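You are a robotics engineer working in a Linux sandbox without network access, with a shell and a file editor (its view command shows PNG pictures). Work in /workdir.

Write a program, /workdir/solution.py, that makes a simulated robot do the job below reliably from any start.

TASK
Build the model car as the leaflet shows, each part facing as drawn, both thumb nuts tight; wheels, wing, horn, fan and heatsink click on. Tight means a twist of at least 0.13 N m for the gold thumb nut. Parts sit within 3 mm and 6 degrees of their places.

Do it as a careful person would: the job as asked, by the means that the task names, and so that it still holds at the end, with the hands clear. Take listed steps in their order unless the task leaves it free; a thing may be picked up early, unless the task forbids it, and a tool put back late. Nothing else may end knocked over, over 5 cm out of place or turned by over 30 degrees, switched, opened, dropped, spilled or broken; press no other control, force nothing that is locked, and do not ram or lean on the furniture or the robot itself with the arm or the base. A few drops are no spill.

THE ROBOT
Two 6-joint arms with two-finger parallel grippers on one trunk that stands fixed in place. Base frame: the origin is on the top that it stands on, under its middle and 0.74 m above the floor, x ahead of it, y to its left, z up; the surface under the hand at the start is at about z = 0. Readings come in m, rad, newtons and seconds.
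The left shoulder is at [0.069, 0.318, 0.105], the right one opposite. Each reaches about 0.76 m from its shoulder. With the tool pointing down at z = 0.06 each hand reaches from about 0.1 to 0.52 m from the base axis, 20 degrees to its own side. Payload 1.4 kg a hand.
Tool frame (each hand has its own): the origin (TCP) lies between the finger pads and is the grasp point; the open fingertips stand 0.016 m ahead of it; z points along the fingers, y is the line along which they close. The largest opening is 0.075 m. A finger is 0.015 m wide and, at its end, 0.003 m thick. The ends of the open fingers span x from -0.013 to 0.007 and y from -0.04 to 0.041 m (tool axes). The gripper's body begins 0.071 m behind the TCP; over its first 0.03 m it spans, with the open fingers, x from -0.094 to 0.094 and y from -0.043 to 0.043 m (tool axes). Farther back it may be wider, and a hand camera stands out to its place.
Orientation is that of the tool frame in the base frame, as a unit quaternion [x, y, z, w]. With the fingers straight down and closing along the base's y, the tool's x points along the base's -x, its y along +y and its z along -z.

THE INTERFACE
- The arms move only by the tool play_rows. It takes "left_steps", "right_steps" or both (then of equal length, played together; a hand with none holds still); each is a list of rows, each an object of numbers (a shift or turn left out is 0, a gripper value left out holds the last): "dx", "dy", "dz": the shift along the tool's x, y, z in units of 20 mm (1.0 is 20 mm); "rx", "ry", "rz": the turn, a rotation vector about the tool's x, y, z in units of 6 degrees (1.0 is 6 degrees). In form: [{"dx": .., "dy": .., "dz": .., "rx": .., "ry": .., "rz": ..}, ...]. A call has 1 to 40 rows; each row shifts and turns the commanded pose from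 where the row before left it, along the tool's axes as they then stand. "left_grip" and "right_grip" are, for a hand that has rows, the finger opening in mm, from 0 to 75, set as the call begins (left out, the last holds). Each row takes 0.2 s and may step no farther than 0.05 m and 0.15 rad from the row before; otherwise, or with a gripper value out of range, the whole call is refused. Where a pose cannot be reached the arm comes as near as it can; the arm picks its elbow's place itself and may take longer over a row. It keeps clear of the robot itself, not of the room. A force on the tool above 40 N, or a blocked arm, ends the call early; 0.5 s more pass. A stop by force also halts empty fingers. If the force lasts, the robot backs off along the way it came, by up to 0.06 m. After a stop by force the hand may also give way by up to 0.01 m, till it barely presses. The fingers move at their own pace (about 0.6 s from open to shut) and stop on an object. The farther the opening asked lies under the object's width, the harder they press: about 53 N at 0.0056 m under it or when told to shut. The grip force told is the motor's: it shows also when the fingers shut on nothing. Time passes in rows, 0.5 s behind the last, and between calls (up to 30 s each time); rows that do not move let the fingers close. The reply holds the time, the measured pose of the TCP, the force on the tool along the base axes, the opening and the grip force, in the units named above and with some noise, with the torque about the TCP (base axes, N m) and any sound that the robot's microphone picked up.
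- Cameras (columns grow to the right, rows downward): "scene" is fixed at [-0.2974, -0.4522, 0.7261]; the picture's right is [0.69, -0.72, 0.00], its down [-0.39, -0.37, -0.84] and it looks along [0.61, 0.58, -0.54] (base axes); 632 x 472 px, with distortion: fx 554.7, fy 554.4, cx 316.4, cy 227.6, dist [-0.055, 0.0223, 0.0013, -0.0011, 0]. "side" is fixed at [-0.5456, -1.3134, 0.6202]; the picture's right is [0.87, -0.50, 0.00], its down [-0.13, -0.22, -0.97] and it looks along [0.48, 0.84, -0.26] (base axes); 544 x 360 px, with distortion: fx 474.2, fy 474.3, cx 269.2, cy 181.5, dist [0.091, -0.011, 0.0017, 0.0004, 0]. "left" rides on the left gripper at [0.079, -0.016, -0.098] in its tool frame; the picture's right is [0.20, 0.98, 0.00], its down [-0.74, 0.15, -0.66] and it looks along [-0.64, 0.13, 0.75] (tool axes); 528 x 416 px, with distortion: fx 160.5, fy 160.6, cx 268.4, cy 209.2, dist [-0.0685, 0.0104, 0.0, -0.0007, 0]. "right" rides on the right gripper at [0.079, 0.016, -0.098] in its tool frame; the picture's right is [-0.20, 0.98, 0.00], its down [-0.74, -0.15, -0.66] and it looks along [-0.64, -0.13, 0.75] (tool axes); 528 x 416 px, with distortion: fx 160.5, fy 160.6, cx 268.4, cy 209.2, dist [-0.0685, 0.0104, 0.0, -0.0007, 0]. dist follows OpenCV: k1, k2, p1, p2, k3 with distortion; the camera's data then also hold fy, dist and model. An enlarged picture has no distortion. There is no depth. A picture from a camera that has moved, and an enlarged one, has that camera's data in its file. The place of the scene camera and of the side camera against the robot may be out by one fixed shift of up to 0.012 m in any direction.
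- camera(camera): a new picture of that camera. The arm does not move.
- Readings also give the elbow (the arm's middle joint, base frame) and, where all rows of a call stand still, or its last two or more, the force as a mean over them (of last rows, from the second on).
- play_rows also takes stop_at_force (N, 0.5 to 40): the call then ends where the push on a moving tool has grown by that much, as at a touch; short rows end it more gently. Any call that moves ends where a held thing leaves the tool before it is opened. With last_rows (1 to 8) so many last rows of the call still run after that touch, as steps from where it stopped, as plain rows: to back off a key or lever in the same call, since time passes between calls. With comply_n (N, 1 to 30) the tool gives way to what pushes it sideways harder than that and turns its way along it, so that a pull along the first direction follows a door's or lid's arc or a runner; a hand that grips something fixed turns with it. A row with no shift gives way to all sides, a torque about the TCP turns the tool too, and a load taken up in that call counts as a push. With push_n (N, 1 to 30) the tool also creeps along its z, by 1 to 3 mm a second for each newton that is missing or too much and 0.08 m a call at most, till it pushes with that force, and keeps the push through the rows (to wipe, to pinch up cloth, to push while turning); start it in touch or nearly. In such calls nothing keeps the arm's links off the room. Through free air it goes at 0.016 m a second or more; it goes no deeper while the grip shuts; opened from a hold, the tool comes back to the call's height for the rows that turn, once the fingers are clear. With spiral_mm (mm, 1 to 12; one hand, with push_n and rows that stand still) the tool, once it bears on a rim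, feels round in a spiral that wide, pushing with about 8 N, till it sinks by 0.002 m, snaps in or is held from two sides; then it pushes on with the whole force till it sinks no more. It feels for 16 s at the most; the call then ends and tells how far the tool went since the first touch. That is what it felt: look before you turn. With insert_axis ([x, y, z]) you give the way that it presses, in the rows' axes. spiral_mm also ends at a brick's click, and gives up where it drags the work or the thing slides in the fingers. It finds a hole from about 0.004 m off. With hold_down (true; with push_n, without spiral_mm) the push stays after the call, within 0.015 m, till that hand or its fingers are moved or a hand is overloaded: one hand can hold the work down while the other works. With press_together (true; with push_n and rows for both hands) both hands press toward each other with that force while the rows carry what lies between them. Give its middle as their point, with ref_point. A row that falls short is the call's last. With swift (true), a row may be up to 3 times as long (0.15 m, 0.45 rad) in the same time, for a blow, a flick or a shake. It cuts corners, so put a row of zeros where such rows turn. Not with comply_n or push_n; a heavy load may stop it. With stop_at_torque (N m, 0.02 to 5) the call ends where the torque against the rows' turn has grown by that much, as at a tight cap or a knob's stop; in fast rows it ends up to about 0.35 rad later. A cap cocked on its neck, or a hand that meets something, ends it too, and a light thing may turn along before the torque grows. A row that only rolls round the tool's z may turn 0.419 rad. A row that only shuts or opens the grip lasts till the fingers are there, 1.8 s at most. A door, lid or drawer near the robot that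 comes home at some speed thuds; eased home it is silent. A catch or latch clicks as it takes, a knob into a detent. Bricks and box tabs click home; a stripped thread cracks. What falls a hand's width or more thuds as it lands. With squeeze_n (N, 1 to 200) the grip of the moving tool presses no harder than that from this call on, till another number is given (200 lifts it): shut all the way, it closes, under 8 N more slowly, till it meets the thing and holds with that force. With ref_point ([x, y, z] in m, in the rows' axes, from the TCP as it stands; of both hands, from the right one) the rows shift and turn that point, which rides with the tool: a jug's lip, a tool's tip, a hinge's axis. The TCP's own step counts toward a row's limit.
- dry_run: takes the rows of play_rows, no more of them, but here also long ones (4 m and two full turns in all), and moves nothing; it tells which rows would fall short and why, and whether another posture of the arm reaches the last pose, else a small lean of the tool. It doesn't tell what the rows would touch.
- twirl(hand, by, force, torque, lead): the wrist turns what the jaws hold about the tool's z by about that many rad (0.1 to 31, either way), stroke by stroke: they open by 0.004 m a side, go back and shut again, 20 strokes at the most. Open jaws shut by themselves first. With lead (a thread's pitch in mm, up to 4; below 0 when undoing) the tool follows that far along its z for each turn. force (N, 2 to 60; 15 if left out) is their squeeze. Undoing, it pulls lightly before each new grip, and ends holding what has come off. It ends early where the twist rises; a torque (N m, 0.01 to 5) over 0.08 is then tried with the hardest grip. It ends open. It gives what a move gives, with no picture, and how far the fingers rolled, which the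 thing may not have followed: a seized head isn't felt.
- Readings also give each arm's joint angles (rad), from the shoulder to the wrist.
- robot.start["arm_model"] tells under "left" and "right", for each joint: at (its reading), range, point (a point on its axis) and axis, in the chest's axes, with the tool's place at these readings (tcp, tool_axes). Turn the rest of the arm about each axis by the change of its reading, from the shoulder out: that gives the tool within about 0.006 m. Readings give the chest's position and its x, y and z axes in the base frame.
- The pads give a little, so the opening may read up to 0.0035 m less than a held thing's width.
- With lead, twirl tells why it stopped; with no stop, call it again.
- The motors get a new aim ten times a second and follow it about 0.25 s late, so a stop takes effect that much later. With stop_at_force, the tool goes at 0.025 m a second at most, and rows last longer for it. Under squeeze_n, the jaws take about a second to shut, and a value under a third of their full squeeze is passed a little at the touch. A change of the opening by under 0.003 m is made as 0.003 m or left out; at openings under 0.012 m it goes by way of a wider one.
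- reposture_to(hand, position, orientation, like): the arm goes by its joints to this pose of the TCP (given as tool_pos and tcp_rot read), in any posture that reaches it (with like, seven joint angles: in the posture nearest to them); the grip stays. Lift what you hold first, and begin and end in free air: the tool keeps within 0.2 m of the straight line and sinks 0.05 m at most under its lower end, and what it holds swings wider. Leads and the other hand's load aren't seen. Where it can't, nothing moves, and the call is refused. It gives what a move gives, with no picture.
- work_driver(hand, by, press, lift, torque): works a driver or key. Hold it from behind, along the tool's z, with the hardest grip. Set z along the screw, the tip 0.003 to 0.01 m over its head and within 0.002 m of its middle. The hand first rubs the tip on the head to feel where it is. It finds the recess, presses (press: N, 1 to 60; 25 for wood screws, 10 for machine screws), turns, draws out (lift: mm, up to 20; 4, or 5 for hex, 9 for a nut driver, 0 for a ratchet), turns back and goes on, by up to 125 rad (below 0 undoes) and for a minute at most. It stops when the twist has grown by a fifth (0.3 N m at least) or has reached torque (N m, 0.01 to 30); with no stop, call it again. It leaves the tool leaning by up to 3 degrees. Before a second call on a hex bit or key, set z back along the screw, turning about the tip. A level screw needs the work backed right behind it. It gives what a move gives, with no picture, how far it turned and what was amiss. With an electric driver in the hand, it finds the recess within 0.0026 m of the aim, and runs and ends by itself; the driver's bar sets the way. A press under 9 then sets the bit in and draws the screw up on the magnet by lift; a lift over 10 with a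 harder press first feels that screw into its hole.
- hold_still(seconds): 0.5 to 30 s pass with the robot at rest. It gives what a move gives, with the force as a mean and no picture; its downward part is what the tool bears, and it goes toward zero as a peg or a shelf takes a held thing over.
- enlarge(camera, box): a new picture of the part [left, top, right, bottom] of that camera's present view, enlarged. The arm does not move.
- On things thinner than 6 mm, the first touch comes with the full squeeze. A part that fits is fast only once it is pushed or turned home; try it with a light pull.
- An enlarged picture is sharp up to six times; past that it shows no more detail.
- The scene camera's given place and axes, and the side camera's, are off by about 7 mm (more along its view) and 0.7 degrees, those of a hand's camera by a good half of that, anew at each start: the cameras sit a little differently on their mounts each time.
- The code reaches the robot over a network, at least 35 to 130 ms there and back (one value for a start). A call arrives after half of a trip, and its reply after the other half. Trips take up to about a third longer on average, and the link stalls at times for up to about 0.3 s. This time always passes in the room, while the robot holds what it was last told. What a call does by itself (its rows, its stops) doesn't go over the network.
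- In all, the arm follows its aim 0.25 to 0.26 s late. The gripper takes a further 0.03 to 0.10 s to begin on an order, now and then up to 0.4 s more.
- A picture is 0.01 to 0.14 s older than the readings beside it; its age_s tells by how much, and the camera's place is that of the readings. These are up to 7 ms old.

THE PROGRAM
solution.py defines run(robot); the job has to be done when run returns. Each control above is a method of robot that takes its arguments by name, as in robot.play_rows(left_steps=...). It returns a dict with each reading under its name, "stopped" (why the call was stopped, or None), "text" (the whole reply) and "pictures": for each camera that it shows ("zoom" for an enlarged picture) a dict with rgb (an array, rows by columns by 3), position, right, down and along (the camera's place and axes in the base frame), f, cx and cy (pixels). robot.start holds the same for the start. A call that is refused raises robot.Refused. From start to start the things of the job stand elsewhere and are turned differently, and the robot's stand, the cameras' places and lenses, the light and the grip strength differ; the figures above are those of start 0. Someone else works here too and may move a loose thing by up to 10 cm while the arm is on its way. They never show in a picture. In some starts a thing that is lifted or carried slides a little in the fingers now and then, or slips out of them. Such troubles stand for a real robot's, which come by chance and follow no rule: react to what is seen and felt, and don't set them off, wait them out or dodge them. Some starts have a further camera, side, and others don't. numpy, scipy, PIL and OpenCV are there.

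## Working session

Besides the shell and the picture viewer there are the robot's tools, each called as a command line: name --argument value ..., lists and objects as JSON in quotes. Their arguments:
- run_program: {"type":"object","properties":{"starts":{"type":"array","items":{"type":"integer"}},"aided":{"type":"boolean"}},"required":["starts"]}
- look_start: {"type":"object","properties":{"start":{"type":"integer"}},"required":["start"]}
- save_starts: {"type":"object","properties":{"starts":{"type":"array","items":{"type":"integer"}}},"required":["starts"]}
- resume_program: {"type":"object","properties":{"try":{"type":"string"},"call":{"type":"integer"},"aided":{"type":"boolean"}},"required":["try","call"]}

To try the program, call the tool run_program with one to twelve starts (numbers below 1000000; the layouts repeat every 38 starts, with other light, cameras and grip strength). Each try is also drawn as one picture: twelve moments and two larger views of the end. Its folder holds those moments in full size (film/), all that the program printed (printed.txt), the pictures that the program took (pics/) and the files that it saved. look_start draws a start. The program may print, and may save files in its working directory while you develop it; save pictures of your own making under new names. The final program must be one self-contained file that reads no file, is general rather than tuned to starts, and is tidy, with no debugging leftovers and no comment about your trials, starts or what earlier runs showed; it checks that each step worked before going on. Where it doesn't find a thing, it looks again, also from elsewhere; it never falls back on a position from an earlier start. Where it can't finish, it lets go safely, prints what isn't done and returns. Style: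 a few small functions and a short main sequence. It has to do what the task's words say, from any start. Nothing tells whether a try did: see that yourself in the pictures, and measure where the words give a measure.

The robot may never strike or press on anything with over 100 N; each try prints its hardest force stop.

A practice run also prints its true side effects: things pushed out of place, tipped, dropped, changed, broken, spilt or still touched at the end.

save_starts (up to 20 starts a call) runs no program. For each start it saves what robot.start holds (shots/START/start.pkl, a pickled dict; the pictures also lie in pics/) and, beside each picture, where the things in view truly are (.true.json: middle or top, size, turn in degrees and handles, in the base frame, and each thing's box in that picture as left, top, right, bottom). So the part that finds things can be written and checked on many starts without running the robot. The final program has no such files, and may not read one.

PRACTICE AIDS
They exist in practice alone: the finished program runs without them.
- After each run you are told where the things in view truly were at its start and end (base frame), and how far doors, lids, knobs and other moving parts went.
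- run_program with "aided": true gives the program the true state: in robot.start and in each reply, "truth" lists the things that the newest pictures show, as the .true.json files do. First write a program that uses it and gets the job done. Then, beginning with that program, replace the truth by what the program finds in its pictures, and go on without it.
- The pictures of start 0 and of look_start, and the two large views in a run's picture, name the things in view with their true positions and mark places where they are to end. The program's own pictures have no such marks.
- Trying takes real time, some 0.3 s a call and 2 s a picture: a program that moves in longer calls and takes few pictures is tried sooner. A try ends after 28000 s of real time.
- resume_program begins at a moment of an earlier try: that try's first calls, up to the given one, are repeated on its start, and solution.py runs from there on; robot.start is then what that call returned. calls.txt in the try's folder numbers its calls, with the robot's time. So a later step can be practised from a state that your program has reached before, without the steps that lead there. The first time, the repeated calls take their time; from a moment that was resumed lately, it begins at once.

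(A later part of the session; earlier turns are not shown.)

```bash
cd /workdir && cat dev/src/50* dev/src/60*
```

```text
# ---------------------------------------------------------------- the arms

FINGER = [(16, -1, 7, -0.2, 2.9), (-7.2, -24.5, 6, 0.3, 7.1), (-55.6, -69, 7.8, 3.9, 25.3)]  # z, x from, x to, y from, y to
PALM = box(-44, 0, 104, 118, -86, -56, "skip") + rod(-44, 0, 32, -185, -86, "skip")
WRIST_BALLS = np.array([(-65, 0, 0, 46), (0, 0, -20, 42), (-40, 0, -60, 46), (0, 0, -74, 48)])
FORE_BALLS = np.array([(0, 0, 0, 55), (-35, 0, 45, 55), (-25, 0, 100, 48), (-15, 0, 150, 45), (-8, 0, 200, 45)])
UPPER_BALLS = np.array([(0, 0, 150, 45), (0, 0, 210, 48)])
HOME = np.array([0, -0.6, 1.3, 1.15, 0, 0])
FLAWS = np.r_[25, 20, 10, rad([0.6, 1, 1.5]), 1.5, 1, 2.5, rad([0.5] * 3), rad([0.7, 0.7, 4, 0.8, 2.5]), rad([0.3, 0.2, 0.3, 0.3])]
BASE, HAND, OFFSETS, SAGGING = slice(0, 6), slice(6, 12), slice(12, 17), slice(17, 21)
DRAG = np.array([2, 6, 4.5, 5, 3.5, 3]) / 1000  # how far friction keeps each joint behind its command
SAG, PLAY, JITTER = rad([0.45, 0.05, 0.3, -0.4]), rad(0.12), spread(0.3, 0.3, 0.3, 0.08, 0.08, 0.08)


def fingers(opening, paint="skip"):
    rings = [np.array([(x0, y0, z), (x1, y0, z), (x1, y1, z), (x0, y1, z)]) + (0, opening / 2, 0) for z, x0, x1, y0, y1 in FINGER]
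    return [Solid(a * (1, side, 1), b * (1, side, 1), paint) for a, b in zip(rings, rings[1:]) for side in (1, -1)]


def hand_balls():
    """Balls that fill the hand: x, y, z, radius, and how each follows the opening."""
    balls = []
    for z in 14.4, 10, 4, -3, -12, -23, -36, -50:
        x0, x1, y0, y1 = (np.interp(-z, -np.array(FINGER)[:, 0], np.array(FINGER)[:, k]) for k in range(1, 5))
        radius = (y1 - y0) / 2
        for x in np.linspace(x0 + radius, x1 - radius, 2 + int((x1 - x0) / (3 * radius + 3))):
            balls += [(x, side * (y0 + radius), z, radius + 0.03 * (14 - z), side / 2) for side in (1, -1)]
    balls += [(x, y, -74, 18, 0) for x in (-83, -57, -32, -7) for y in (-32, 0, 32)]
    balls += [(-44, 0, z, 35, 0) for z in (-105, -140)] + [(83, 0, -103, 22, 0), (50, 0, -118, 19, 0), (15, 0, -118, 19, 0)]
    return np.array(balls)


HAND_BALLS = hand_balls()


def hand_at(opening, balls=HAND_BALLS):
    return balls[:, :3] + np.multiply.outer(opening, np.outer(balls[:, 4], (0, 1, 0)))


def camera_pose(data):
    pose = shift(*1000 * np.asarray(data["position"]))
    pose[:3, :3] = Rotation.from_matrix(np.c_[data["right"], data["down"], data["along"]]).as_matrix()
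    return pose


LIMBS = [Body(solids) for solids in (box(0, 0, 100, 100, -40, UPPER + 50, "skip"), box(-20, 0, 130, 100, -50, FORE + 45, "skip"),
                                     box(-30, 0, 160, 90, -120, 45, "skip"), PALM + fingers(20) + box(50, 0, 110, 70, -135, -80, "skip"))]


class Arm:
    """One arm. Its readings are off, so it keeps a model of its flaws that it learns from pictures of the chassis."""

    def __init__(self, robot, name):
        self.robot, self.name, self.sign = robot, name, np.array([-1, 1, 1, 1, -1, -1] if name == "left" else [1] * 6)
        axes = 1000 * (np.array(robot.start["arm_model"][name]["point"]) + robot.start["chest position"])
        self.foot = self.base = shift(*axes[0, :2], axes[1, 2])
        self.trim, self.holding, self.held = HERE, False, 0.0
        self.q, self.slack, self.load, self.grasp, self.shunned = np.zeros(6), 0.0, None, None, []
        self.take(robot.start)
        self.command, self.opening = self.reading, self.width
        self.mount = inv(self.foot @ self.reading) @ camera_pose(robot.start["pictures"][name])
        self.lens = {key: value for key, value in robot.start["pictures"][name].items()}
        self.flaws, self.doubt, self.sightings = np.zeros(len(FLAWS)), np.diag(FLAWS ** 2), []
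        self.belief = self.flaws, inv(self.doubt)
        self.balls = HAND_BALLS.copy()
        self.balls[-3:, 1] = self.mount[1, 3] * np.array([1, 0.6, 0.3])

    def take(self, reply):
        """Takes over the readings of a reply."""
        angles = (np.array(reply[self.name + "_joint angles"])[[0, 1, 3, 4, 5, 6]] - [0, 0, 0, 0, np.pi / 2, 0]) * self.sign
        self.reading = links(angles)[3]
        self.reading[:3, 3] = 1000 * np.array(reply[self.name + "_tool_pos"]) - self.foot[:3, 3]
        q = solve(self.reading)
        q = q if np.abs(q - angles).max() < 0.004 else angles
        self.slack, self.q = np.clip(self.slack - (q[0] - self.q[0]), -PLAY, PLAY), q
        self.reply, self.width = reply, 1000 * reply[self.name + "_width"]

    # ---- where things truly are

    @staticmethod
    def errors(q, flaws):
        """True joint angles less their readings: fixed offsets, and the sag under the arm's weight."""
        upper, fore, wrist, tool = links(q)
        elbow, heel, hand = (norm(frame[..., :2, 3], axis=-1) for frame in (fore, wrist @ shift(z=-WRIST), tool @ shift(-44, 0, -90)))
        loads = np.stack([(hand + 0.8 * heel + 0.8 * elbow) / 1000, (hand + 0.8 * heel - 1.8 * elbow) / 500, (hand - heel) / 150,
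                          np.sin(q[..., 4])], -1)
        return np.r_[0, flaws[OFFSETS]] + loads * (SAG + flaws[SAGGING]) @ np.eye(4, 6, 1)

    def frames(self, q, flaws=None):
        """The links and the tool in the world, at these readings."""
        flaws = self.flaws if flaws is None else flaws
        *frames, tool = (self.trim @ self.base @ motion(flaws[BASE]) @ frame for frame in links(q + self.errors(q, flaws)))
        return *frames, tool @ motion(flaws[HAND])

    def joints(self, tool):
        """The readings at which the tool is truly at these poses; NaN where it can't get."""
        true = solve(inv(self.trim @ self.base @ motion(self.flaws[BASE])) @ tool @ inv(motion(self.flaws[HAND])))
        q = true - self.errors(true - np.r_[0, self.flaws[OFFSETS]], self.flaws)
        return np.where(((q > LOWEST + 0.01) & (q < HIGHEST - 0.01)).all(-1, keepdims=True), q, np.nan)

    @property
    def posture(self):
        return self.q + [self.slack, 0, 0, 0, 0, 0]

    @property
    def tool(self):
        return self.frames(self.posture)[3]

    def sensitivity(self, q):
        """How each flaw moves the camera, in the world's axes."""
        back = inv(self.frames(q)[3])
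        return np.stack([step_of(self.frames(q, self.flaws + 1e-4 * probe)[3] @ back) / 1e-4 for probe in np.eye(len(FLAWS))], -1)

    def camera_doubt(self):
        slopes, to_world = self.sensitivity(self.posture), adjoint(self.tool @ self.mount)
        return slopes @ self.doubt @ slopes.T + to_world @ JITTER @ to_world.T

    def learn(self, camera, told):
        """Adds where a picture shows the camera to be, and fits the flaws to all such pictures."""
        self.trim, to_world = HERE, adjoint(camera)
        self.sightings.append((self.posture, camera, inv(inv(told + 1e-9 * np.eye(6)) + to_world @ JITTER @ to_world.T)))
        postures, cameras, trusts = (np.array(column) for column in zip(*self.sightings))
        slopes, (believed, trust) = self.sensitivity(postures), self.belief
        for round_ in range(4):
            misses = step_of(cameras @ inv(self.frames(postures)[3] @ self.mount))
            weights = trusts / (1 + np.einsum("ni,nij,nj->n", misses, trusts, misses) / 12 * (round_ > 0))[:, None, None]
            weighted = slopes.swapaxes(1, 2) @ weights
            self.doubt = inv((weighted @ slopes).sum(0) + trust)
            self.flaws = self.flaws + self.doubt @ (np.einsum("nij,nj->i", weighted, misses) - trust @ (self.flaws - believed))
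        self.trim = camera @ inv(self.tool @ self.mount)

    def allow_for_play(self):
        """Sums up the pictures so far, and allows that the chassis has since shifted on its stand."""
        into_base = adjoint(inv(self.base))
        self.doubt[BASE, BASE] += into_base @ spread(0.7, 1.2, 0, 0, 0, 0.25) @ into_base.T
        self.belief, self.sightings = (self.flaws, inv(self.doubt)), []

    def room(self, q, scene, opening, load=np.zeros((0, 3))):
        """How far each ball of the hand, of its load (points in the tool's frame) and of the arm stays from a scene."""
        upper, fore, wrist, tool = self.frames(q)
        groups = [(tool, hand_at(opening, self.balls), self.balls[:, 3]), (tool, load, np.full(load.shape[-2], 0.5))]
        groups += [(frame, balls[:, :3], balls[:, 3]) for frame, balls in ((wrist, WRIST_BALLS), (fore, FORE_BALLS), (upper, UPPER_BALLS))]
        centres = np.concatenate([carry(frame, points) for frame, points, _ in groups], -2)
        radii, held = np.concatenate([radii for _, _, radii in groups]), len(self.balls) + load.shape[-2]
        room = clearance(scene, centres, radii)
        local = carry(inv(upper), centres[..., :held, :])
        local[..., 2] -= np.clip(local[..., 2], 0, UPPER)
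        room[..., :held] = np.minimum(room[..., :held], norm(local, axis=-1) - radii[:held] - 28)
        return room

    def cargo(self):
        return carry(inv(self.grasp), self.load.skin) if self.load else np.zeros((0, 3))

    def bulk(self):
        """The arm where it rests while the other one works."""
        return zip(LIMBS, self.frames(self.q if self.holding else HOME))

    def hand(self):
        """What the hand hides from its own camera."""
        return Body(fingers(self.width) + PALM), self.tool

    # ---- moving

    def rows(self, poses):
        steps = step_of(inv(np.r_[[self.command], poses[:-1]]) @ poses) / np.repeat([20, rad(6)], 3)
        return {self.name + "_steps": [dict(zip(("dx", "dy", "dz", "rx", "ry", "rz"), map(float, step))) for step in steps]}

    def allows(self, tool):
        """Whether the robot's own guard lets the hand come to a pose."""
        q = self.joints(tool)
        above = np.r_[q[0], HOME[1:]]
        postures = np.r_[np.linspace(self.q, above, 9)[1:], np.linspace(above, q, 9)[1:]]
        return "last pose" not in self.robot.dry_run(**self.rows(links(postures)[3]))["text"]

    def play(self, postures, grip=None, **options):
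        """Plays rows through these readings. Tells whether they all ran."""
        poses = links(np.array(postures))[3] if len(postures) else self.command[None]
        if grip is not None:
            self.opening = options[self.name + "_grip"] = float(np.clip(grip, 0, 75))
        for chunk in np.array_split(poses, 1 + (len(poses) - 1) // 40):
            before = self.q  #DEV
            self.take(self.robot.play_rows(**self.rows(chunk), **options))
            self.command = chunk[-1]
            note_reply(self, options, before, chunk)  #DEV
            halted = self.reply["stopped"] or "out of reach" in self.reply["text"]
            if halted:
                self.command = self.reading
            if self.load and self.width < self.held / 2:
                part, self.load = self.load, None
                part.lose(self.tool[:3, 3])
                raise Trouble(f"the {part.name} has slipped out of the fingers")
            if halted:
                return False
        return True

    def swing(self, corners, grip=None):
        """Moves by the joints through these postures."""
        postures, last, self.trim = [], solve(self.command), HERE
        for corner in corners:
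            samples = links(np.linspace(last, corner, 11))[3]
            far, turned = gap(samples[:-1], samples[1:])
            count = 1 + int(10 * max(far.max() / 32, turned.max() / 7.5))
            postures += [*np.linspace(last, corner, count + 1)[1:], corner]
            last = corner
        if not self.play(postures[:-1], grip):
            raise Trouble(f"the {self.name} arm was stopped on its way")
        self.restate(self.command)

    def restate(self, command):
        """Gives a pose close by outright: rows only add to the last command, and a push or a stop shifts that."""
        pose = self.foot @ command
        try:
            self.take(self.robot.reposture_to(hand=self.name, position=list(pose[:3, 3] / 1000), like=self.reply[self.name + "_joint angles"],
                                              orientation=list(Rotation.from_matrix(pose[:3, :3]).as_quat())))
            self.command = command
        except self.robot.Refused as refusal:
            log("  REFUSED", refusal)  #DEV
            self.command = self.reading

    def line(self, goal, pace):
        """Postures along a straight line to a pose of the tool."""
        start = self.tool
        far, turned = gap(start, goal)
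        postures = self.joints(start @ motion(np.linspace(0, step_of(inv(start) @ goal), 2 + int(max(far / pace, turned / 4)))[1:]))
        if np.isnan(postures).any():
            raise Trouble(f"the {self.name} arm can't reach that far")
        return postures

    def slide(self, goal, pace=10.0, **options):
        postures = self.line(goal, pace)
        return self.play(postures + DRAG * np.clip((postures[-1] - self.q) / 0.004, -1, 1), **options)

    def settle(self, goal, within=0.5, tries=8, free=(0, 0, 1)):
        """Nudges the command till the joints' friction has let the tool come to a pose; along one way it may be further off."""
        for _ in range(tries):
            miss = (self.tool - goal)[:3, 3]
            note_settle(self, goal)  #DEV
            if norm(miss - 0.6 * (miss @ free) * np.array(free)) < within and gap(self.tool, goal)[1] < 0.6 + within:
                return
            target = self.line(goal, 100)[-1]
            if not self.play([target + 0.7 * (solve(self.command) - target) + 0.7 * np.clip(target - self.posture, -0.02, 0.02)]):
                return

    def grip(self, opening, **options):
        self.play([], opening, **options)

    # ---- seeing

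    def picture(self, point=None, radius=None):
        """A picture from the hand; with a point, an enlarged one of the ball round it."""
        camera = self.tool @ self.mount
        if point is None:
            return Picture(self.robot.camera(camera=self.name)["pictures"][self.name], camera)
        wide = Picture(self.lens, camera)
        corners = wide.pixels(point + radius * unit(np.array(list(itertools.product((-1, 0, 1), repeat=3)))))
        zoom = np.clip((wide.size / np.ptp(corners, axis=0)).min(), 1.1, 5)
        corner = np.clip((corners.min(0) + corners.max(0) - wide.size / zoom) / 2, 0, wide.size - wide.size / zoom)
        frame = [int(value) for value in np.r_[corner, corner + wide.size / zoom]]
        return Picture(self.robot.enlarge(camera=self.name, box=frame)["pictures"]["zoom"], camera)

    def find_fingers(self):
        """Corrects the camera's place on the hand by where it sees the open fingers."""
        picture, body = self.picture(carry(self.tool, [(0, 0, -4)])[0], 42), Body(fingers(self.width, "black"))
        backdrop = (Body(box(0, 0, 2000, 2000, 200, 210, "table")), self.tool)
        guesses = [fit(picture, body, self.tool @ shift(*offset), spread(5, 5, 5, 0.03, 0.03, 0.03), [backdrop], (4, 2))[0]
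                   for offset in np.r_[5 * np.eye(3), -5 * np.eye(3)]]
        pose, _, share = max((fit(picture, body, guess, spread(2, 2, 2, 0.2, 0.2, 0.2), [backdrop], (1, 1)) for guess in guesses),
                             key=lambda result: result[2])
        log("fingers", self.name, share, step_of(inv(self.tool) @ pose) * DEG); show("fingers", picture, body, pose, [backdrop])  #DEV
        if share > 0.4:
            self.mount = inv(pose) @ picture.pose
        return share > 0.4


# ---------------------------------------------------------------- the bench as the robot knows it

TRUNK = Body(rod(0, 0, 62, 0, 65, "skip") + rod(0, 0, 40, 65, 700, "skip"))
FOOT = Body(box(-35, 0, 84, 212, 0, 10, "skip") + box(-30, 0, 94, 176, 0, 57, "skip") + box(-28, 0, 100, 70, 0, 108, "skip"))
WORKING = np.array([0, 0.45, 1.3, 1.4, 0, 0])
LIFTS = [(-8, 0, 4), (0, -10, 4), (-16, 0, 8), (-20, 12, 4), (-12, -12, 12), (-30, 10, 10), (-40, 25, 0), (-35, 0, 20)]


class Cell:
    def __init__(self, robot):
        self.robot, self.arms, self.parts = robot, [Arm(robot, "left"), Arm(robot, "right")], kit()
        self.random, self.mounts, self.rod_rack, self.busy = np.random.default_rng(0), HERE, HERE, None

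    def robot_body(self):
        return [(TRUNK, self.mounts)] + [(FOOT, arm.base @ shift(*arm.flaws[:2], -arm.foot[2, 3])) for arm in self.arms]

    def scene(self, arm, *without):
        """Everything that an arm could run into or that could be in its view, but these parts."""
        other = self.arms[arm is self.arms[0]]
        parts = [(part.body, part.pose) for part in self.parts if part.pose is not None and part not in without and part is not arm.load]
        return [(TABLE, HERE), (CHASSIS, HERE), (RACKS, HERE), (ROD_RACK, self.rod_rack), (ROOM, HERE), *self.robot_body(), *other.bulk(), *parts]

    def view(self, arm, *without):
        """The scene, with the arm's own hand and load."""
        load = [(arm.load.body, arm.tool @ inv(arm.grasp))] if arm.load and arm.load not in without else []
        return self.scene(arm, *without) + [arm.hand()] + load

    def route(self, arm, goal, opening, extra=(), margin=14.0):
        """Postures by which an arm gets to a goal without touching anything; with a smaller margin if it has to be."""
        scene, load = self.scene(arm) + list(extra), arm.cargo()
        ends = np.array([arm.q, goal])
        spare, places = arm.room(ends, scene, opening, load), arm.frames(ends)[3]

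        def free(start, end):
            postures = np.linspace(start, end, 3 + int(np.abs(end - start) @ (550, 550, 400, 250, 200, 130) / 20))
            far, turned = gap(places[:, None], arm.frames(postures)[3])
            allowed = np.minimum(spare, spare.min(1, keepdims=True) + 4)[:, None] - 1 + 0.2 * (far + turned)[..., None]
            return (arm.room(postures, scene, opening, load) > np.minimum(allowed.min(0), margin)).all()

        if free(*ends):
            return [goal]
        trees = [[arm.q]], [[goal]]
        for attempt, side in itertools.product(range(70), (0, 1)):
            if attempt < len(LIFTS):
                path, step = trees[side][0], np.r_[0, rad(LIFTS[attempt]), 0, 0]
            else:
                path = trees[side][self.random.integers(len(trees[side]))]
                step = (HOME - path[-1]) * self.random.uniform(0, 0.5, 6) + self.random.normal(0, 0.15, 6)
            path = path + [np.clip(path[-1] + step, LOWEST + 0.03, HIGHEST - 0.03)]
            if free(*path[-2:]):
                trees[side].append(path)
                for other in sorted(trees[1 - side], key=lambda other: norm(other[-1] - path[-1]))[:4]:
                    if free(path[-1], other[-1]):
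                        return (other + path[::-1] if side else path + other[::-1])[1:]
        if margin < 4:
            raise Trouble(f"no free way for the {arm.name} arm")
        return self.route(arm, goal, opening, extra, margin - 5.5)

    def make_way(self, arm):
        """Sends the other arm home, unless it holds the car down."""
        other = self.arms[arm is self.arms[0]]
        if np.abs(other.q - HOME).max() > 0.1 and not other.holding:
            other.swing(self.route(other, HOME, other.opening))

    def travel(self, arm, goal, opening=None, extra=()):
        self.make_way(arm)
        self.busy, width = arm, arm.width if opening is None else max(arm.width, opening)
        arm.swing(self.route(arm, goal, width, extra), opening)

    def roomy(self, arm, tool, way, opening):
        """The first pose along a way at which the hand and its load are well clear of everything, or else the best."""
        tools = shift(*np.outer(way, range(0, 60, 6))) @ tool
        postures = arm.joints(tools)
        count = np.argmax(np.r_[np.isnan(postures[:, 0]), True])
        if not count:
            raise Trouble(f"the {arm.name} arm can't reach that far")
        return tools[np.argmax(np.minimum(arm.room(postures[:count], self.scene(arm), opening, arm.cargo()).min(1), 13) - np.arange(count) / 9)]

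    def approach(self, arm, tool, way, opening=None):
        """Takes the hand to a pose, at last straight against a way."""
        start = self.roomy(arm, tool, way, arm.width if opening is None else opening)
        self.travel(arm, arm.joints(start), opening)
        if gap(start, tool)[0] > 1:
            arm.slide(tool)

    def withdraw(self, arm, way):
        goal = self.roomy(arm, arm.tool, way, arm.width)
        if gap(arm.tool, goal)[0] > 1:
            arm.slide(goal)

    def sight(self, arm, picture, roughly=False):
        """Sets a picture's pose right by the chassis in it, and lets the arm learn from that."""
        others, guesses = [entry for entry in self.view(arm) if entry[0] is not CHASSIS], [HERE]
        if roughly:
            eye = picture.pose
            tipped = [eye @ turn("x", angle) @ inv(eye) for angle in rad([0, 3.5, -3.5])[:1 if arm.sightings else 3]]
            guesses += [pose for _, pose in search(picture, CHASSIS, tipped, 20 if arm.sightings else 45, others[:1])]
        doubt = arm.camera_doubt() * 2
        pose, told, share = max((fit(picture, CHASSIS, guess, doubt, others, (3, 2, 1) if roughly else (2, 1)) for guess in guesses),
                                key=lambda result: result[2])
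        log("  sight", arm.name, share, "tcp off", step_of(inv(arm.tool) @ inv(pose) @ arm.tool) * DEG)  #DEV
        if roughly or share < 0.45: show("sight", picture, CHASSIS, pose, others)  #DEV
        if share > 0.45:
            picture.pose = inv(pose) @ picture.pose
            arm.learn(picture.pose, told)
        return share > 0.45

    def viewpoints(self, arm, targets, reach, floor, count=25):
        """Free postures, with all of the arm above some floor, from which the hand's camera is aimed at one of these
        points; and which of the points it then sees."""
        draw, n = self.random.uniform, 1500
        aims = targets[self.random.integers(len(targets), size=n)]
        heading = np.arctan2(*(aims - arm.base[:3, 3]).T[1::-1])
        tools = turn("z", heading) @ turn("y", rad(draw(115, 195, n))) @ turn("x", rad(draw(-40, 40, n))) @ turn("z", rad(draw(-100, 100, n)))
        cameras = tools @ arm.mount
        rays = unit(np.c_[draw(-0.3, 0.3, n), draw(-0.8, -0.4, n), np.ones(n)]) * draw(*reach, (n, 1))
        tools[:, :3, 3] = aims - cameras[:, :3, 3] - np.einsum("nij,nj->ni", cameras[:, :3, :3], rays)
        postures = arm.joints(tools)
        postures = postures[~np.isnan(postures[:, 0])][:10 * count]
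        scene = self.scene(arm)
        postures = postures[arm.room(postures, scene + [layer(floor)], 75).min(1, initial=20) >= 19][:count]
        hand, found = Body(fingers(75) + PALM), []
        for q in postures:
            tool = arm.frames(q)[3]
            found.append((q, visible(Picture(arm.lens, tool @ arm.mount), targets, scene + [(hand, tool)], 1.3 * reach[1])))
        return found


def layer(height):
    """The space up to some height, to keep out of while it is not known what lies on the bench."""
    return Body(box(0, 0, 2000, 3000, 0, height, "skip")), HERE


def visible(picture, points, scene, reach):
    rays = points - picture.pose[:3, 3]
    seen = picture.inside(picture.pixels(points), 18) & (norm(rays, axis=1) < reach) & (unit(rays) @ picture.pose[:3, 2] > 0.45)
    seen[seen] = cast(scene, picture.pose[:3, 3], rays[seen])[0] > 0.99
    return seen


def chassis_in(data):
    """Where a picture shows the chassis in the base frame, and how clearly."""
    picture, table = Picture(data, camera_pose(data)), [(TABLE, shift(400))]
    guesses = [shift(x, y) for x in (280, 400) for y in range(-240, 601, 120)]
    found = [entry for guess in guesses for entry in search(picture, CHASSIS, [guess], 70, table)]
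    fits = [fit(picture, CHASSIS, pose, spread(12, 12, 6, 0.6, 0.6, 2), table, (3, 2, 1)) for _, pose in sorted(found, key=lambda entry: -entry[0])[:3]]
    return max(((share, pose) for pose, _, share in fits), key=lambda entry: entry[0], default=(0, HERE))


def get_bearings(cell):
    """Folds the arms, finds the chassis, and lets each arm learn its flaws by looking at it from many postures."""
    share, pose = chassis_in(cell.robot.start["pictures"]["scene"])
    for arm in cell.arms:
        arm.swing([arm.q + rad([0, -12, -2, 0, 0, 0]), np.r_[arm.q[0], HOME[1:]], HOME], 75)
    for camera in cell.robot.start["pictures"]:
        if share < 0.33:
            share, pose = chassis_in(cell.robot.camera(camera=camera)["pictures"][camera])
    log("chassis", share, step_of(pose) * DEG)  #DEV
    if share < 0.33:
        raise Trouble("the chassis is nowhere to be seen")
    cell.mounts = inv(shift(*pose[:2, 3]) @ turn("z", step_of(pose)[5]))
    for arm in cell.arms:
        arm.base = cell.mounts @ arm.foot
    marks = np.array([(x, y, DECK + 9.0) for x in (-45, 0, 45) for y in range(-180, 181, 45)])
    for arm in cell.arms:
        arm.base, steady = cell.mounts @ arm.foot, False
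        for _ in range(12):
            floor = 85 if arm.sightings else 125
            views = cell.viewpoints(arm, marks, (190 if arm.sightings else 260, max(330, norm(arm.base[:2, 3]) - 300)), floor)
            if not views or len(arm.sightings) >= 7:
                break
            q = max(views, key=lambda view: view[1].sum() * min([2.5] + [norm((view[0] - old[0]) * (2, 1, 1, 1, 2, 1)) for old in arm.sightings]))[0]
            cell.travel(arm, q, extra=[layer(floor - 20)])
            steady = steady or arm.find_fingers()
            cell.sight(arm, arm.picture(np.array([0, 0, DECK]), 140), roughly=len(arm.sightings) < 4)
        cell.mounts = shift(*(arm.frames(WORKING)[3] - arm.base @ links(WORKING)[3])[:2, 3]) @ cell.mounts
        log("mounts", step_of(inv(cell.mounts)) * DEG)  #DEV
        log("flaws", arm.name, arm.flaws * np.r_[DEG, DEG, [57.3] * 9])  #DEV
```

```bash
cd /workdir && cat dev/src/40* dev/src/45* dev/src/70* dev/src/80*
```

```text
# ---------------------------------------------------------------- pictures

GAMMA = 1.6


def logarithm(tones):
    return np.log(tones ** (1 / GAMMA) + 15)


class Picture:
    """One picture with its lens and the camera's pose in the world."""

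    def __init__(self, data, pose):
        self.pose, self.lens = pose, np.array(data.get("dist", np.zeros(5)), float)
        self.focal = np.array([data["f"], data.get("fy", data["f"])])
        self.centre = np.array([data["cx"], data["cy"]]) - 0.5
        self.rgb, self.size, self.blurred = data["rgb"], np.array(data["rgb"].shape[1::-1]), (None, None)

    def pixels(self, points):
        local = (points - self.pose[:3, 3]) @ self.pose[:3, :3]
        flat = local[..., :2] / np.maximum(local[..., 2:], 1)
        if self.lens.any():
            (k1, k2, p1, p2, _), r2 = self.lens, (flat ** 2).sum(-1, keepdims=True)
            flat = flat * (1 + k1 * r2 + k2 * r2 ** 2 + 2 * (flat @ [p2, p1])[..., None]) + r2 * [p2, p1]
        return np.clip(flat * self.focal + self.centre, -1e4, 1e4)

    def rays(self, pixels):
        matrix = np.r_[np.c_[np.diag(self.focal), self.centre], [[0, 0, 1]]]
        flat = cv2.undistortPointsIter(np.reshape(pixels, (-1, 1, 2)).astype(float), matrix, self.lens, None, None,
                                       (cv2.TERM_CRITERIA_COUNT, 20, 0))[:, 0]
        return np.c_[flat, np.ones(len(flat))] @ self.pose[:3, :3].T

    def on_level(self, pixels, height):
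        rays = self.rays(pixels)
        return self.pose[:3, 3] + rays * (height - self.pose[2, 3]) / np.minimum(rays[:, 2:], -1e-3)

    def inside(self, pixels, border=2):
        return ((pixels > border) & (pixels < self.size - 1 - border)).all(-1)

    def tones(self, blur=0.6):
        if self.blurred[0] != blur:
            self.blurred = blur, cv2.GaussianBlur(self.rgb.astype(np.float32) ** GAMMA, (0, 0), blur)
        return self.blurred[1]


def sample(image, pixels):
    pixels = pixels.astype(np.float32)
    return cv2.remap(image, pixels[..., 0], pixels[..., 1], cv2.INTER_LINEAR, borderMode=cv2.BORDER_REPLICATE)


def edge_points(body, eye, spacing):
    """Points and tangents, in the body's frame, along the edges that face the eye; and how far a fillet sets each back."""
    ends, insets = [], []
    for solid in body.solids:
        facing = (solid.normals @ eye > solid.levels)[solid.sides]
        brink = facing[:, 0] != facing[:, 1]
        shown = np.where(solid.smooth, brink, facing.any(1))
        ends.append(solid.ends[shown])
        insets.append(np.zeros((shown.sum(), 3)))
        if solid.fillet:
            corner = solid.normals[solid.sides[shown]].sum(1)
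            aside = np.cross(*(ends[-1] - eye).swapaxes(0, 1))
            out = np.where(brink[shown, None], aside * (aside * corner).sum(1, keepdims=True), corner)
            insets[-1] = solid.fillet * (unit(out) - 2 * corner / (corner ** 2).sum(1, keepdims=True))
    ends, insets = np.concatenate(ends), np.concatenate(insets)
    spans = ends[:, 1] - ends[:, 0]
    marks = np.r_[0, np.cumsum(norm(spans, axis=1) / norm(ends.mean(1) - eye, axis=1))]
    places = np.arange(spacing / 2, marks[-1], spacing)
    k = np.searchsorted(marks, places) - 1
    return ends[k, 0] + spans[k] * ((places - marks[k]) / np.diff(marks)[k])[:, None], unit(spans[k]), insets[k]


class Outline:
    """The edges that a thing at some pose should show in a picture, and the change of colour across each."""

    def __init__(self, picture, body, pose, others=(), spacing=4.0):
        eye = picture.pose[:3, 3]
        local, tangents, insets = edge_points(body, carry(inv(pose), [eye])[0], spacing / picture.focal[0])
        keep = picture.inside(picture.pixels(carry(pose, local)), 4)
        local, tangents, insets = local[keep], tangents[keep] @ pose[:3, :3].T, insets[keep]
        rays = carry(pose, local) - eye
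        aside = unit(np.cross(rays, tangents)) * norm(rays, axis=1)[:, None] / picture.focal[0]
        scene = [(body, pose), *others]
        reach, paints, normals = (np.split(part, 3) for part in cast(scene, eye, np.r_[rays, rays + aside, rays - aside]))
        change = contrast(paints[1], paints[2])
        alike = ((normals[1] * normals[2]).sum(1) > 0.8) & (paints[1] == paints[2])
        keep = (reach[0] > 1 - 0.4 / norm(rays, axis=1)) & ~alike
        keep &= (np.minimum(reach[1], reach[2]) > 1 - 12 / norm(rays, axis=1)) & (paints[1] != "skip") & (paints[2] != "skip")
        self.picture, self.local, self.change = picture, (local + insets)[keep], change[keep]
        points, plain = carry(pose, self.local), ~self.change.any(1)
        self.pixels, self.counts = picture.pixels(points), np.where(plain, min(1, 0.6 * (~plain).sum() / (plain.sum() + 1) + 0.1), 1)
        along = unit(picture.pixels(points + 0.1 * tangents[keep]) - self.pixels)[:, ::-1] * (1, -1)
        self.normals = along * np.sign(((picture.pixels(points + aside[keep]) - self.pixels) * along).sum(1))[:, None]

    def offsets(self, pose):
        """How far each edge lies from its first place, across itself, with the thing at that pose."""
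        return ((self.picture.pixels(carry(pose, self.local)) - self.pixels) * self.normals).sum(-1)

    def peaks(self, pitch, half=9):
        """Where across each edge, in steps of so many pixels, the picture has one like it, and how clearly."""
        places = np.arange(-half - 1, half + 2) * pitch
        lines = self.pixels[:, None] + self.normals[:, None] * places[:, None]
        tones, side = self.picture.tones(0.6 * pitch), self.normals[:, None, ::-1] * (pitch, -pitch)
        tones = sum(sample(tones, lines + k * side) for k in (-1, 0, 1)) / 3
        slope = logarithm(tones[:, 2:]) - logarithm(tones[:, :-2])
        strength, steep = self.strength(slope) * self.picture.inside(lines[:, 1:-1], 1), norm(tones[:, 2:] - tones[:, :-2], axis=2)
        before, here, after = steep[:, :-2], steep[:, 1:-1], steep[:, 2:]
        top = (here > before) & (here >= after)
        nudge = np.where(top, (after - before) / (2 * (2 * here - before - after) + 1e-9), 0)
        return places[2:-2] + nudge * pitch, top * clearness(strength[:, 1:-1])

    def strength(self, slope):
        expected = np.maximum(np.einsum("nsc,nc->ns", slope, self.change), 0)
        return np.where(self.change.any(1)[:, None], expected, 0.6 * norm(slope, axis=2))


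def clearness(strength):
    return strength ** 2 / (strength ** 2 + 0.15 ** 2)


def contrast(paints, other_paints):
    """The direction in which the colour changes between paints; zero where it can't be told."""
    names, index = np.unique(np.r_[paints, other_paints], return_inverse=True)
    first, second = np.split(np.log(np.array([PAINTS[name] for name in names], float).reshape(-1, 3) + 15)[index], 2)
    light = (first - second).mean(1, keepdims=True)
    change = np.nan_to_num(first - second - np.clip(light, -0.5, 0.5))
    return unit(change) * (norm(change, axis=1, keepdims=True) > 0.2)


def fit(picture, body, pose, prior, others=(), pitches=(2, 1), spacing=4.0):
    """Moves a thing till its edges match the picture. Gives its pose, what the picture tells about each
    small motion in its own frame, and the share of edges that were found."""
    guess, trust, told, share = pose, inv(prior), np.zeros((6, 6)), 0.0
    probes = np.diag([0.1] * 3 + [0.001] * 3)
    for pitch in pitches:
        outline = Outline(picture, body, pose, others, spacing * max(1, pitch / 2))
        if len(outline.local) < 12:
            return guess, np.zeros((6, 6)), 0.0
        places, weights = outline.peaks(pitch)
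        slopes = (outline.offsets(pose @ motion(probes)) / probes.diagonal()[:, None]).T
        noise = max(1, outline.counts.sum() / 25) * (0.5 * pitch) ** 2
        for width in pitch * np.array([4, 3, 3, 2, 2, 1.5, 1.5, 1, 1, 0.8, 0.8]):
            misses = places - outline.offsets(pose)[:, None]
            votes = weights * np.exp(-0.5 * (misses / width) ** 2)
            votes *= outline.counts[:, None] / (votes.sum(1, keepdims=True) + 0.15)
            told = slopes.T @ (slopes * votes.sum(1, keepdims=True)) / noise
            pull = slopes.T @ (votes * misses).sum(1) / noise - trust @ step_of(inv(guess) @ pose)
            pose = pose @ motion(np.linalg.solve(told + trust, pull))
        share = np.average((weights * (np.abs(misses) < 1.2 * pitch)).max(1), weights=outline.counts)
    return pose, told, share


def search(picture, body, poses, radius, others=()):
    """Slides a thing level, by up to that radius, from each of these poses to where its edges match best."""
    eye, middle = picture.pose[:3, 3], body.middle
    scale = picture.focal[0] / ((carry(poses[0], [middle])[0] - eye) @ picture.pose[:3, 2])
    pitch = max(1.0, scale * max(radius / 12, np.median(body.high - body.low) / 25))
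    tones = cv2.resize(logarithm(picture.tones(0.7 * pitch)), None, fx=1 / pitch, fy=1 / pitch, interpolation=cv2.INTER_AREA)
    slopes = np.pad(np.gradient(2 * tones, axis=(1, 0)), ((0, 0), (16, 16), (16, 16), (0, 0)))
    half = min(14, int(radius * scale / pitch) + 1)
    steps = np.array(list(itertools.product(range(-half, half + 1), repeat=2)))
    found = []
    for pose in poses:
        outline = Outline(picture, body, pose, others, 2.5 * pitch)
        if len(outline.local) >= 12:
            u, v = ((outline.pixels[:, None] + 0.5) // pitch + steps + 16).astype(int).transpose(2, 0, 1)
            slope = slopes[0, v, u] * outline.normals[:, :1, None] + slopes[1, v, u] * outline.normals[:, 1:, None]
            scores = np.average(clearness(outline.strength(slope)), 0, outline.counts)
            point = carry(pose, [middle])
            there = picture.on_level(picture.pixels(point) + pitch * steps[scores.argmax()], point[0, 2])
            found.append((scores.max(), shift(*(there - point)[0]) @ pose))
    return sorted(found, key=lambda entry: -entry[0])


import time, os, pickle  #DEV
np.set_printoptions(precision=2, suppress=True, linewidth=220)  #DEV
DEG, DEVS = np.array([1, 1, 1, 57.296, 57.296, 57.296]), dict(n=0, t=0, calls=0, file=None, save=True)  #DEV
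def log(*a):  #DEV
    if DEVS["file"] is None: DEVS["file"] = open("log.txt", "w") if "runs" in os.getcwd() else __import__("sys").stdout  #DEV
    print(f"[{DEVS['calls']} t{DEVS['t']:.0f} c{time.process_time():.0f}]", *[round(float(x), 2) if isinstance(x, (float, np.floating)) else x for x in a], file=DEVS["file"], flush=True)  #DEV
def show(tag, picture, body=None, pose=None, others=(), more=()):  #DEV
    if not DEVS["save"]: return  #DEV
    im = (255 * (picture.rgb[..., ::-1] / 255.) ** .75).astype(np.uint8).copy()  #DEV
    for (b, p, ot), col in zip(([(body, pose, others)] if body else []) + list(more), [(0, 255, 0), (255, 0, 255), (0, 255, 255)] * 9):  #DEV
        o = Outline(picture, b, p, ot, 4)  #DEV
        for u in o.pixels: im[int(round(u[1])), int(round(u[0]))] = col  #DEV
    DEVS["n"] += 1; name = f"v{DEVS['n']:03d}_{tag}".replace(" ", "_"); cv2.putText(im, name, (3, 12), 0, .42, (0, 255, 255), 1); cv2.imwrite(name + ".jpg", im, [1, 92])  #DEV
    pickle.dump(dict(png=cv2.imencode(".png", picture.rgb)[1], pose=picture.pose, lens=picture.lens, focal=picture.focal, centre=picture.centre, at=pose, extra=[(k if k else b, q) for b, q in others for k in [{id(TABLE): 'TABLE', id(CHASSIS): 'CHASSIS', id(RACKS): 'RACKS', id(ROD_RACK): 'ROD_RACK', id(ROOM): 'ROOM'}.get(id(b), getattr(b, 'name', None))]]), open(name + ".pkl", "wb"))  #DEV
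def note_reply(arm, options, before=None, chunk=None):  #DEV
    if DEVS['save'] and before is not None: pickle.dump(dict(call=DEVS['calls'], arm=arm.name, before=before, cmd=solve(chunk), q=arm.q, options=options, load=arm.load and arm.load.name, force=arm.reply[arm.name + '_contact_force'], stopped=arm.reply['stopped']), open('trace.pkl', 'ab'))  #DEV
    r = arm.reply; DEVS["t"] = r["time_s"]  #DEV
    odd = [l for l in r["text"].split("\n") if l and not l.startswith(("left_", "right_", "time_s", "chest", "left joints", "right joints"))]  #DEV
    if odd or r["stopped"]: log("  NOTE", arm.name, r["stopped"], odd, "F", r[arm.name + "_contact_force"])  #DEV
def note_settle(arm, goal):  #DEV
    if DEVS.get("settle"): log("    settle", (arm.tool - goal)[:3, 3], gap(arm.tool, goal)[1])  #DEV
def checkpoint(cell, tag):  #DEV
    if DEVS["save"]: pickle.dump(cell, open(f"ck{DEVS['calls']:04d}_{tag}.pkl".replace(" ", "_"), "wb"))  #DEV
# ---------------------------------------------------------------- finding the parts

HUES = dict(red=(338, 368), orange=(8, 30), yellow=(30, 58), lime=(56, 90), green=(90, 175), blue=(190, 245), purple=(252, 320))
TINTS = dict(black="dark", foam="dark", gold="yellow", **{name: name for name in HUES})


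def tints(rgb):
    """Which of these colours, given as shares of the bench's own, have each tint."""
    hue, saturation, value = np.moveaxis(cv2.cvtColor(rgb.astype(np.float32).reshape(1, -1, 3), cv2.COLOR_RGB2HSV)[0], -1, 0)
    strong = (saturation > 0.38) & (value > 0.12)
    masks = {name: strong & ((hue - low) % 360 < high - low) for name, (low, high) in HUES.items()}
    masks["dark"] = (value < 0.5) & (saturation < 0.45)
    return {name: mask.reshape(rgb.shape[:-1]) for name, mask in masks.items()}


def bare_bench(picture, scene):
    """Where a picture should show nothing but the bench. Notes the colour that the bench has there."""
    grid = np.mgrid[1:picture.size[1]:4, 1:picture.size[0]:4][::-1].transpose(1, 2, 0)
    bare = (cast(scene, picture.pose[:3, 3], picture.rays(grid))[1] == "table").reshape(grid.shape[:2])
    bare = cv2.erode(cv2.resize(bare.astype(np.uint8), tuple(picture.size), interpolation=cv2.INTER_NEAREST), np.ones((5, 5))) > 0
    colours = picture.rgb[bare] if bare.sum() > 500 else picture.rgb.reshape(-1, 3)
    picture.white = np.median(colours[colours.sum(1) >= np.median(colours.sum(1))], 0)
    return bare


def suspects(picture, scene):
    """Blots of colour on the bench that nothing known accounts for: their tint and their place in the picture."""
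    bare, found = bare_bench(picture, scene), []
    for tint, mask in tints(picture.rgb / picture.white).items():
        mask = cv2.morphologyEx((mask & bare).astype(np.uint8), cv2.MORPH_CLOSE, np.ones((3, 3)))
        _, _, stats, middles = cv2.connectedComponentsWithStats(mask)
        for area, pixel in zip(stats[1:, cv2.CC_STAT_AREA], middles[1:]):
            far = norm(picture.on_level(pixel, 8) - picture.pose[:3, 3])
            if far < 520 and picture.inside(pixel, 10) and area > 5 and area * (far / picture.focal[0]) ** 2 > (150 if tint == "dark" else 25):
                found.append((tint, pixel))
    return sorted(found, key=lambda suspect: suspect[0] == "dark")


def likeness(picture, part, pose, others):
    """How well a picture has a part's colours where they should be; less if little of the part is in view."""
    corners = picture.pixels(carry(pose, part.body.corners))
    grid = np.stack(np.meshgrid(*np.linspace(corners.min(0), corners.max(0), 36).T), -1).reshape(-1, 2)
    eye, rays = picture.pose[:3, 3], picture.rays(grid)
    reach, paints, _ = cast([(part.body, pose)], eye, rays)
    shown = picture.inside(grid) & (reach < cast(others, eye, rays)[0])
    if shown.sum() < 20:
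        return 0.0
    masks = tints(sample(picture.rgb, grid[shown][None])[0] / picture.white)
    proper = [masks[TINTS[paint]][k] for k, paint in enumerate(paints[shown]) if paint in TINTS]
    return np.mean(proper or 0) * min(1, masks[part.tints[-1]].mean() / 0.02) * min(1, 1.5 * shown.sum() / np.isfinite(reach).sum())


def recognise(picture, part, point, radius, others, bonus=0.0):
    """The likeliest pose of a part that lies near a point of the bench, and how well it matches."""
    yaws = np.arange(0, 359 / len(part.folds), 360 / (24 if part.body.radius < 45 else 48))
    poses = shift(*point[:2]) @ turn("z", rad(yaws)) @ shift(*-part.body.middle[:2])
    best = 0.0, None
    for _, guess in search(picture, part.body, poses, radius, others)[:4]:
        pose, _, share = fit(picture, part.body, guess, spread(4, 4, 1.2, 0.3, 0.3, 8), others, (3, 2, 1), 6)
        best = max(best, (share * likeness(picture, part, pose, others), pose), key=lambda entry: entry[0])
    return best[0] + bonus, best[1]


def examine(cell, arm):
    """Looks closely at whatever the hand's camera shows that could be a missing part."""
    wide = arm.picture()
    show("wide", wide)  #DEV
    for tint, pixel in suspects(wide, cell.view(arm)):
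        parts = {part.name: part for part in cell.parts if part.pose is None and tint in part.tints}.values()
        others, point = cell.view(arm), wide.on_level(pixel, 8)[0]
        if not parts or cast(others, wide.pose[:3, 3], wide.rays(pixel))[1][0] != "table":
            continue
        picture = arm.picture(point, 20 + 1.2 * max(part.body.radius for part in parts))
        bare_bench(picture, others)
        results = [(*recognise(picture, part, wide.on_level(pixel, part.body.middle[2])[0], 14 + 0.4 * part.body.radius, others), part)
                   for part in parts]
        match, pose, part = max(results, key=lambda result: result[0])
        log("  suspect", tint, point, [(r[2].name, round(float(r[0]), 2)) for r in results], step_of(pose) * DEG if match else ""); show(f"{tint}_{part.name}_{match:.2f}", picture, part.body if match else None, pose, others)  #DEV
        if match > 0.33:
            part.pose = pose
    return wide


def survey(cell, wanted, near=None):
    """Looks over the bench, first near a point if one is given, till the wanted parts are found."""
    points = np.array([(x, y, 8.0) for x in range(-380, 341, 20) for y in range(-520, 501, 20)])
    points = points[clearance([(CHASSIS, HERE), (RACKS, HERE), (ROD_RACK, HERE), (ROOM, HERE), *cell.robot_body()], points, 0) > 2]
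    worth = np.where(outside(points, CHASSIS.low, CHASSIS.high) < 30, 3.0, 1.0)
    if near is not None:
        worth *= 1 + 30 * np.exp(-norm(points - near, axis=1) / 80)
    for _ in range(45):
        if all(part.pose is not None for part in wanted):
            return
        targets = cell.random.choice(len(points), 400, p=worth / worth.sum())
        views = [(seen.sum() * (1 if arm is cell.busy else 0.7), arm, q) for arm in cell.arms
                 for q, seen in cell.viewpoints(arm, points[targets], (120, 300), 42, 20)]
        _, arm, q = max(views, key=lambda view: view[0])
        try:
            cell.travel(arm, q, 75, [layer(42)])
        except Trouble:
            continue
        seen = visible(examine(cell, arm), points, cell.view(arm), 390)
        log("view", arm.name, seen.sum(), worth[seen].sum() / worth.sum(), (worth > 0.9).sum(), [part.name for part in wanted if part.pose is None])  #DEV
        worth[seen] *= 0.03
    if any(part.pose is None for part in wanted[:1]):
        raise Trouble(f"the {wanted[0].name} is nowhere to be seen")


# ---------------------------------------------------------------- choosing grasps

def strain(q):
    """The cost of postures near the ends of the joints' ranges."""
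    return 5 * np.exp((0.04 - np.minimum(q - LOWEST, HIGHEST - q)) / 0.06).sum(-1)


class Stop:
    """A pose of a part, the way (shifts from that pose) by which it leaves or arrives, and what each grasp costs there."""

    def __init__(self, cell, arm, part, pose, way, slack, wanted=True):
        self.arm, self.pose, self.way = arm, pose, np.array(way, float)
        tools = pose @ part.folds[:, None] @ part.grasps
        openings = np.broadcast_to(np.minimum(part.widths + slack, 75), tools.shape[:2])
        costs, scene = np.where(wanted, np.zeros(tools.shape[:2]), np.inf), cell.scene(arm, part)
        worst = np.zeros(costs.shape)
        for tool in arm.shunned:
            far, turned = gap(tools, tool)
            costs += 25 * np.exp(-(far / 20) ** 2 - (turned / 20) ** 2)
        for offset in along(self.way, 12):
            live = np.isfinite(costs + worst)
            q = arm.joints(shift(*offset) @ tools[live])
            cost, fine = np.full(len(q), np.inf), ~np.isnan(q[:, 0])
            if fine.any():
                q, opening = q[fine], openings[live][fine]
                room = arm.room(q, scene, opening)
                room = (room - np.where(np.arange(room.shape[1]) < arm.balls[:, 4].nonzero()[0].size, 0, 3)).min(1)
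                cost[fine] = np.where(room > 0.5, 6 / (np.abs(room) + 0.3) + strain(q), np.inf)
            worst[live] = np.maximum(worst[live], cost)
        costs += worst
        self.costs, self.folds, self.tools = costs.min(0), part.folds[costs.argmin(0)], tools[costs.argmin(0), range(len(part.grasps))]


def along(way, spacing):
    return np.concatenate([way[:1]] + [np.linspace(a, b, 2 + int(norm(b - a) / spacing))[1:] for a, b in zip(way, way[1:])])


def ways_out(cell, arm, part, pose):
    """The ways by which a part can be taken off the bench: straight up, or else first sideways."""
    scene, skin = cell.scene(arm, part)[1:], carry(pose, part.skin)
    if part.slot is not None and gap(pose, part.slot)[0] < 8:
        return [[(0, 0, 0), (0, 0, 35)]]

    def free(way):
        room = clearance(scene, skin + along(np.array(way), 5)[:, None], 0)
        return room.min() > min(2, room[0].min() - 0.5)

    if free([(0, 0, 0), (0, 0, 40)]):
        return [[(0, 0, 0), (0, 0, 40)]]
    sides = [[[(0, 0, 0), (*far * side, 0), (*far * side, 40)] for far in range(10, 120, 10)] for side in turn("z", rad(range(0, 360, 20)))[:, :2, 0]]
    return sorted(filter(None, (next(filter(free, ways), None) for ways in sides)), key=lambda way: norm(way[1]))[:9]


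def seat_way(part):
    return np.outer([part.drop, part.entry + 14], part.seat[:3, 2])


def cheapest(part, starts, ends):
    """The best of all moves between these stops: (cost, start, end, number of the grasp)."""
    moves = [(start.costs + end.costs + part.awkward, start, end) for start in starts for end in ends if start.arm is end.arm]
    return min(((costs.min(), start, end, costs.argmin()) for costs, start, end in moves), key=lambda move: move[0], default=(np.inf,))


def plan(cell, part):
    """The next move for a part: to its seat if that goes well with one grasp, or else to a better place on the bench."""
    if part.slot is None:
        part.pose = shift(*part.pose[:2, 3]) @ turn("z", np.arctan2(part.pose[1, 0], part.pose[0, 0]))
    starts = [Stop(cell, arm, part, part.pose, way, 8) for arm in cell.arms for way in ways_out(cell, arm, part, part.pose)]
    ends = [Stop(cell, arm, part, part.seat, seat_way(part), 5, part.final) for arm in cell.arms]
    best = cheapest(part, starts, ends)
    ideal = min((end.costs + part.awkward).min() for end in ends)
    total, draw = best[0], cell.random.normal
    log("  direct", part.name, best[0], "ideal", ideal, np.array([min((s.costs + part.awkward).min() for s in starts if s.arm is a) for a in cell.arms if starts]))  #DEV
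    for attempt in range(400 * np.isfinite(ideal)):
        if total < ideal + 6 + attempt / 12 and (attempt == 0 or attempt > 25):
            break
        spot = cell.mounts @ shift(draw(290, 90), cell.random.choice([-230, 0, 0, 230]) + draw(0, 90))
        pose = spot @ turn("z", cell.random.uniform(0, 2 * np.pi)) @ shift(*-part.body.middle[:2])
        if abs(pose[0, 3] + 40) > 330 or clearance(cell.scene(cell.arms[0], part)[1:], carry(pose, part.skin), 0, 30.0).min() < 30:
            continue
        stops = [Stop(cell, arm, part, pose, [(0, 0, 0), (0, 0, 30)], 14,
                      np.isfinite([stop.costs for stop in starts + ends if stop.arm is arm]).any(0)) for arm in cell.arms]
        move = cheapest(part, starts, stops)
        if move[0] / 2 + cheapest(part, stops, ends)[0] + 3 < total:
            total, best = move[0] / 2 + cheapest(part, stops, ends)[0] + 3, move
    if not np.isfinite(total):
        raise Trouble(f"no grasp takes the {part.name} to its seat")
    log("  plan", part.name, best[1].arm.name, "total", total, "seat" if best[2].pose is part.seat else best[2].pose[:2, 3], "way", best[1].way[-1], "width", part.widths[best[3]], "tilt", np.degrees(np.arccos(-part.grasps[best[3]][2, 2])), "awk", part.awkward[best[3]], best[1].costs[best[3]], best[2].costs[best[3]])  #DEV
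    return best[1:]


def sound_plan(cell, part):
    """A move at both ends of which the robot's guard lets the hand be."""
    for _ in range(6):
        start, end, number = plan(cell, part)
        cell.make_way(start.arm)
        barred = [stop.tools[number] for stop in (start, end) if not stop.arm.allows(stop.tools[number])]
        if not barred:
            return start, end, number
        log("  barred")  #DEV
        start.arm.shunned += barred
    raise Trouble(f"the hands can't get at the {part.name}")
```

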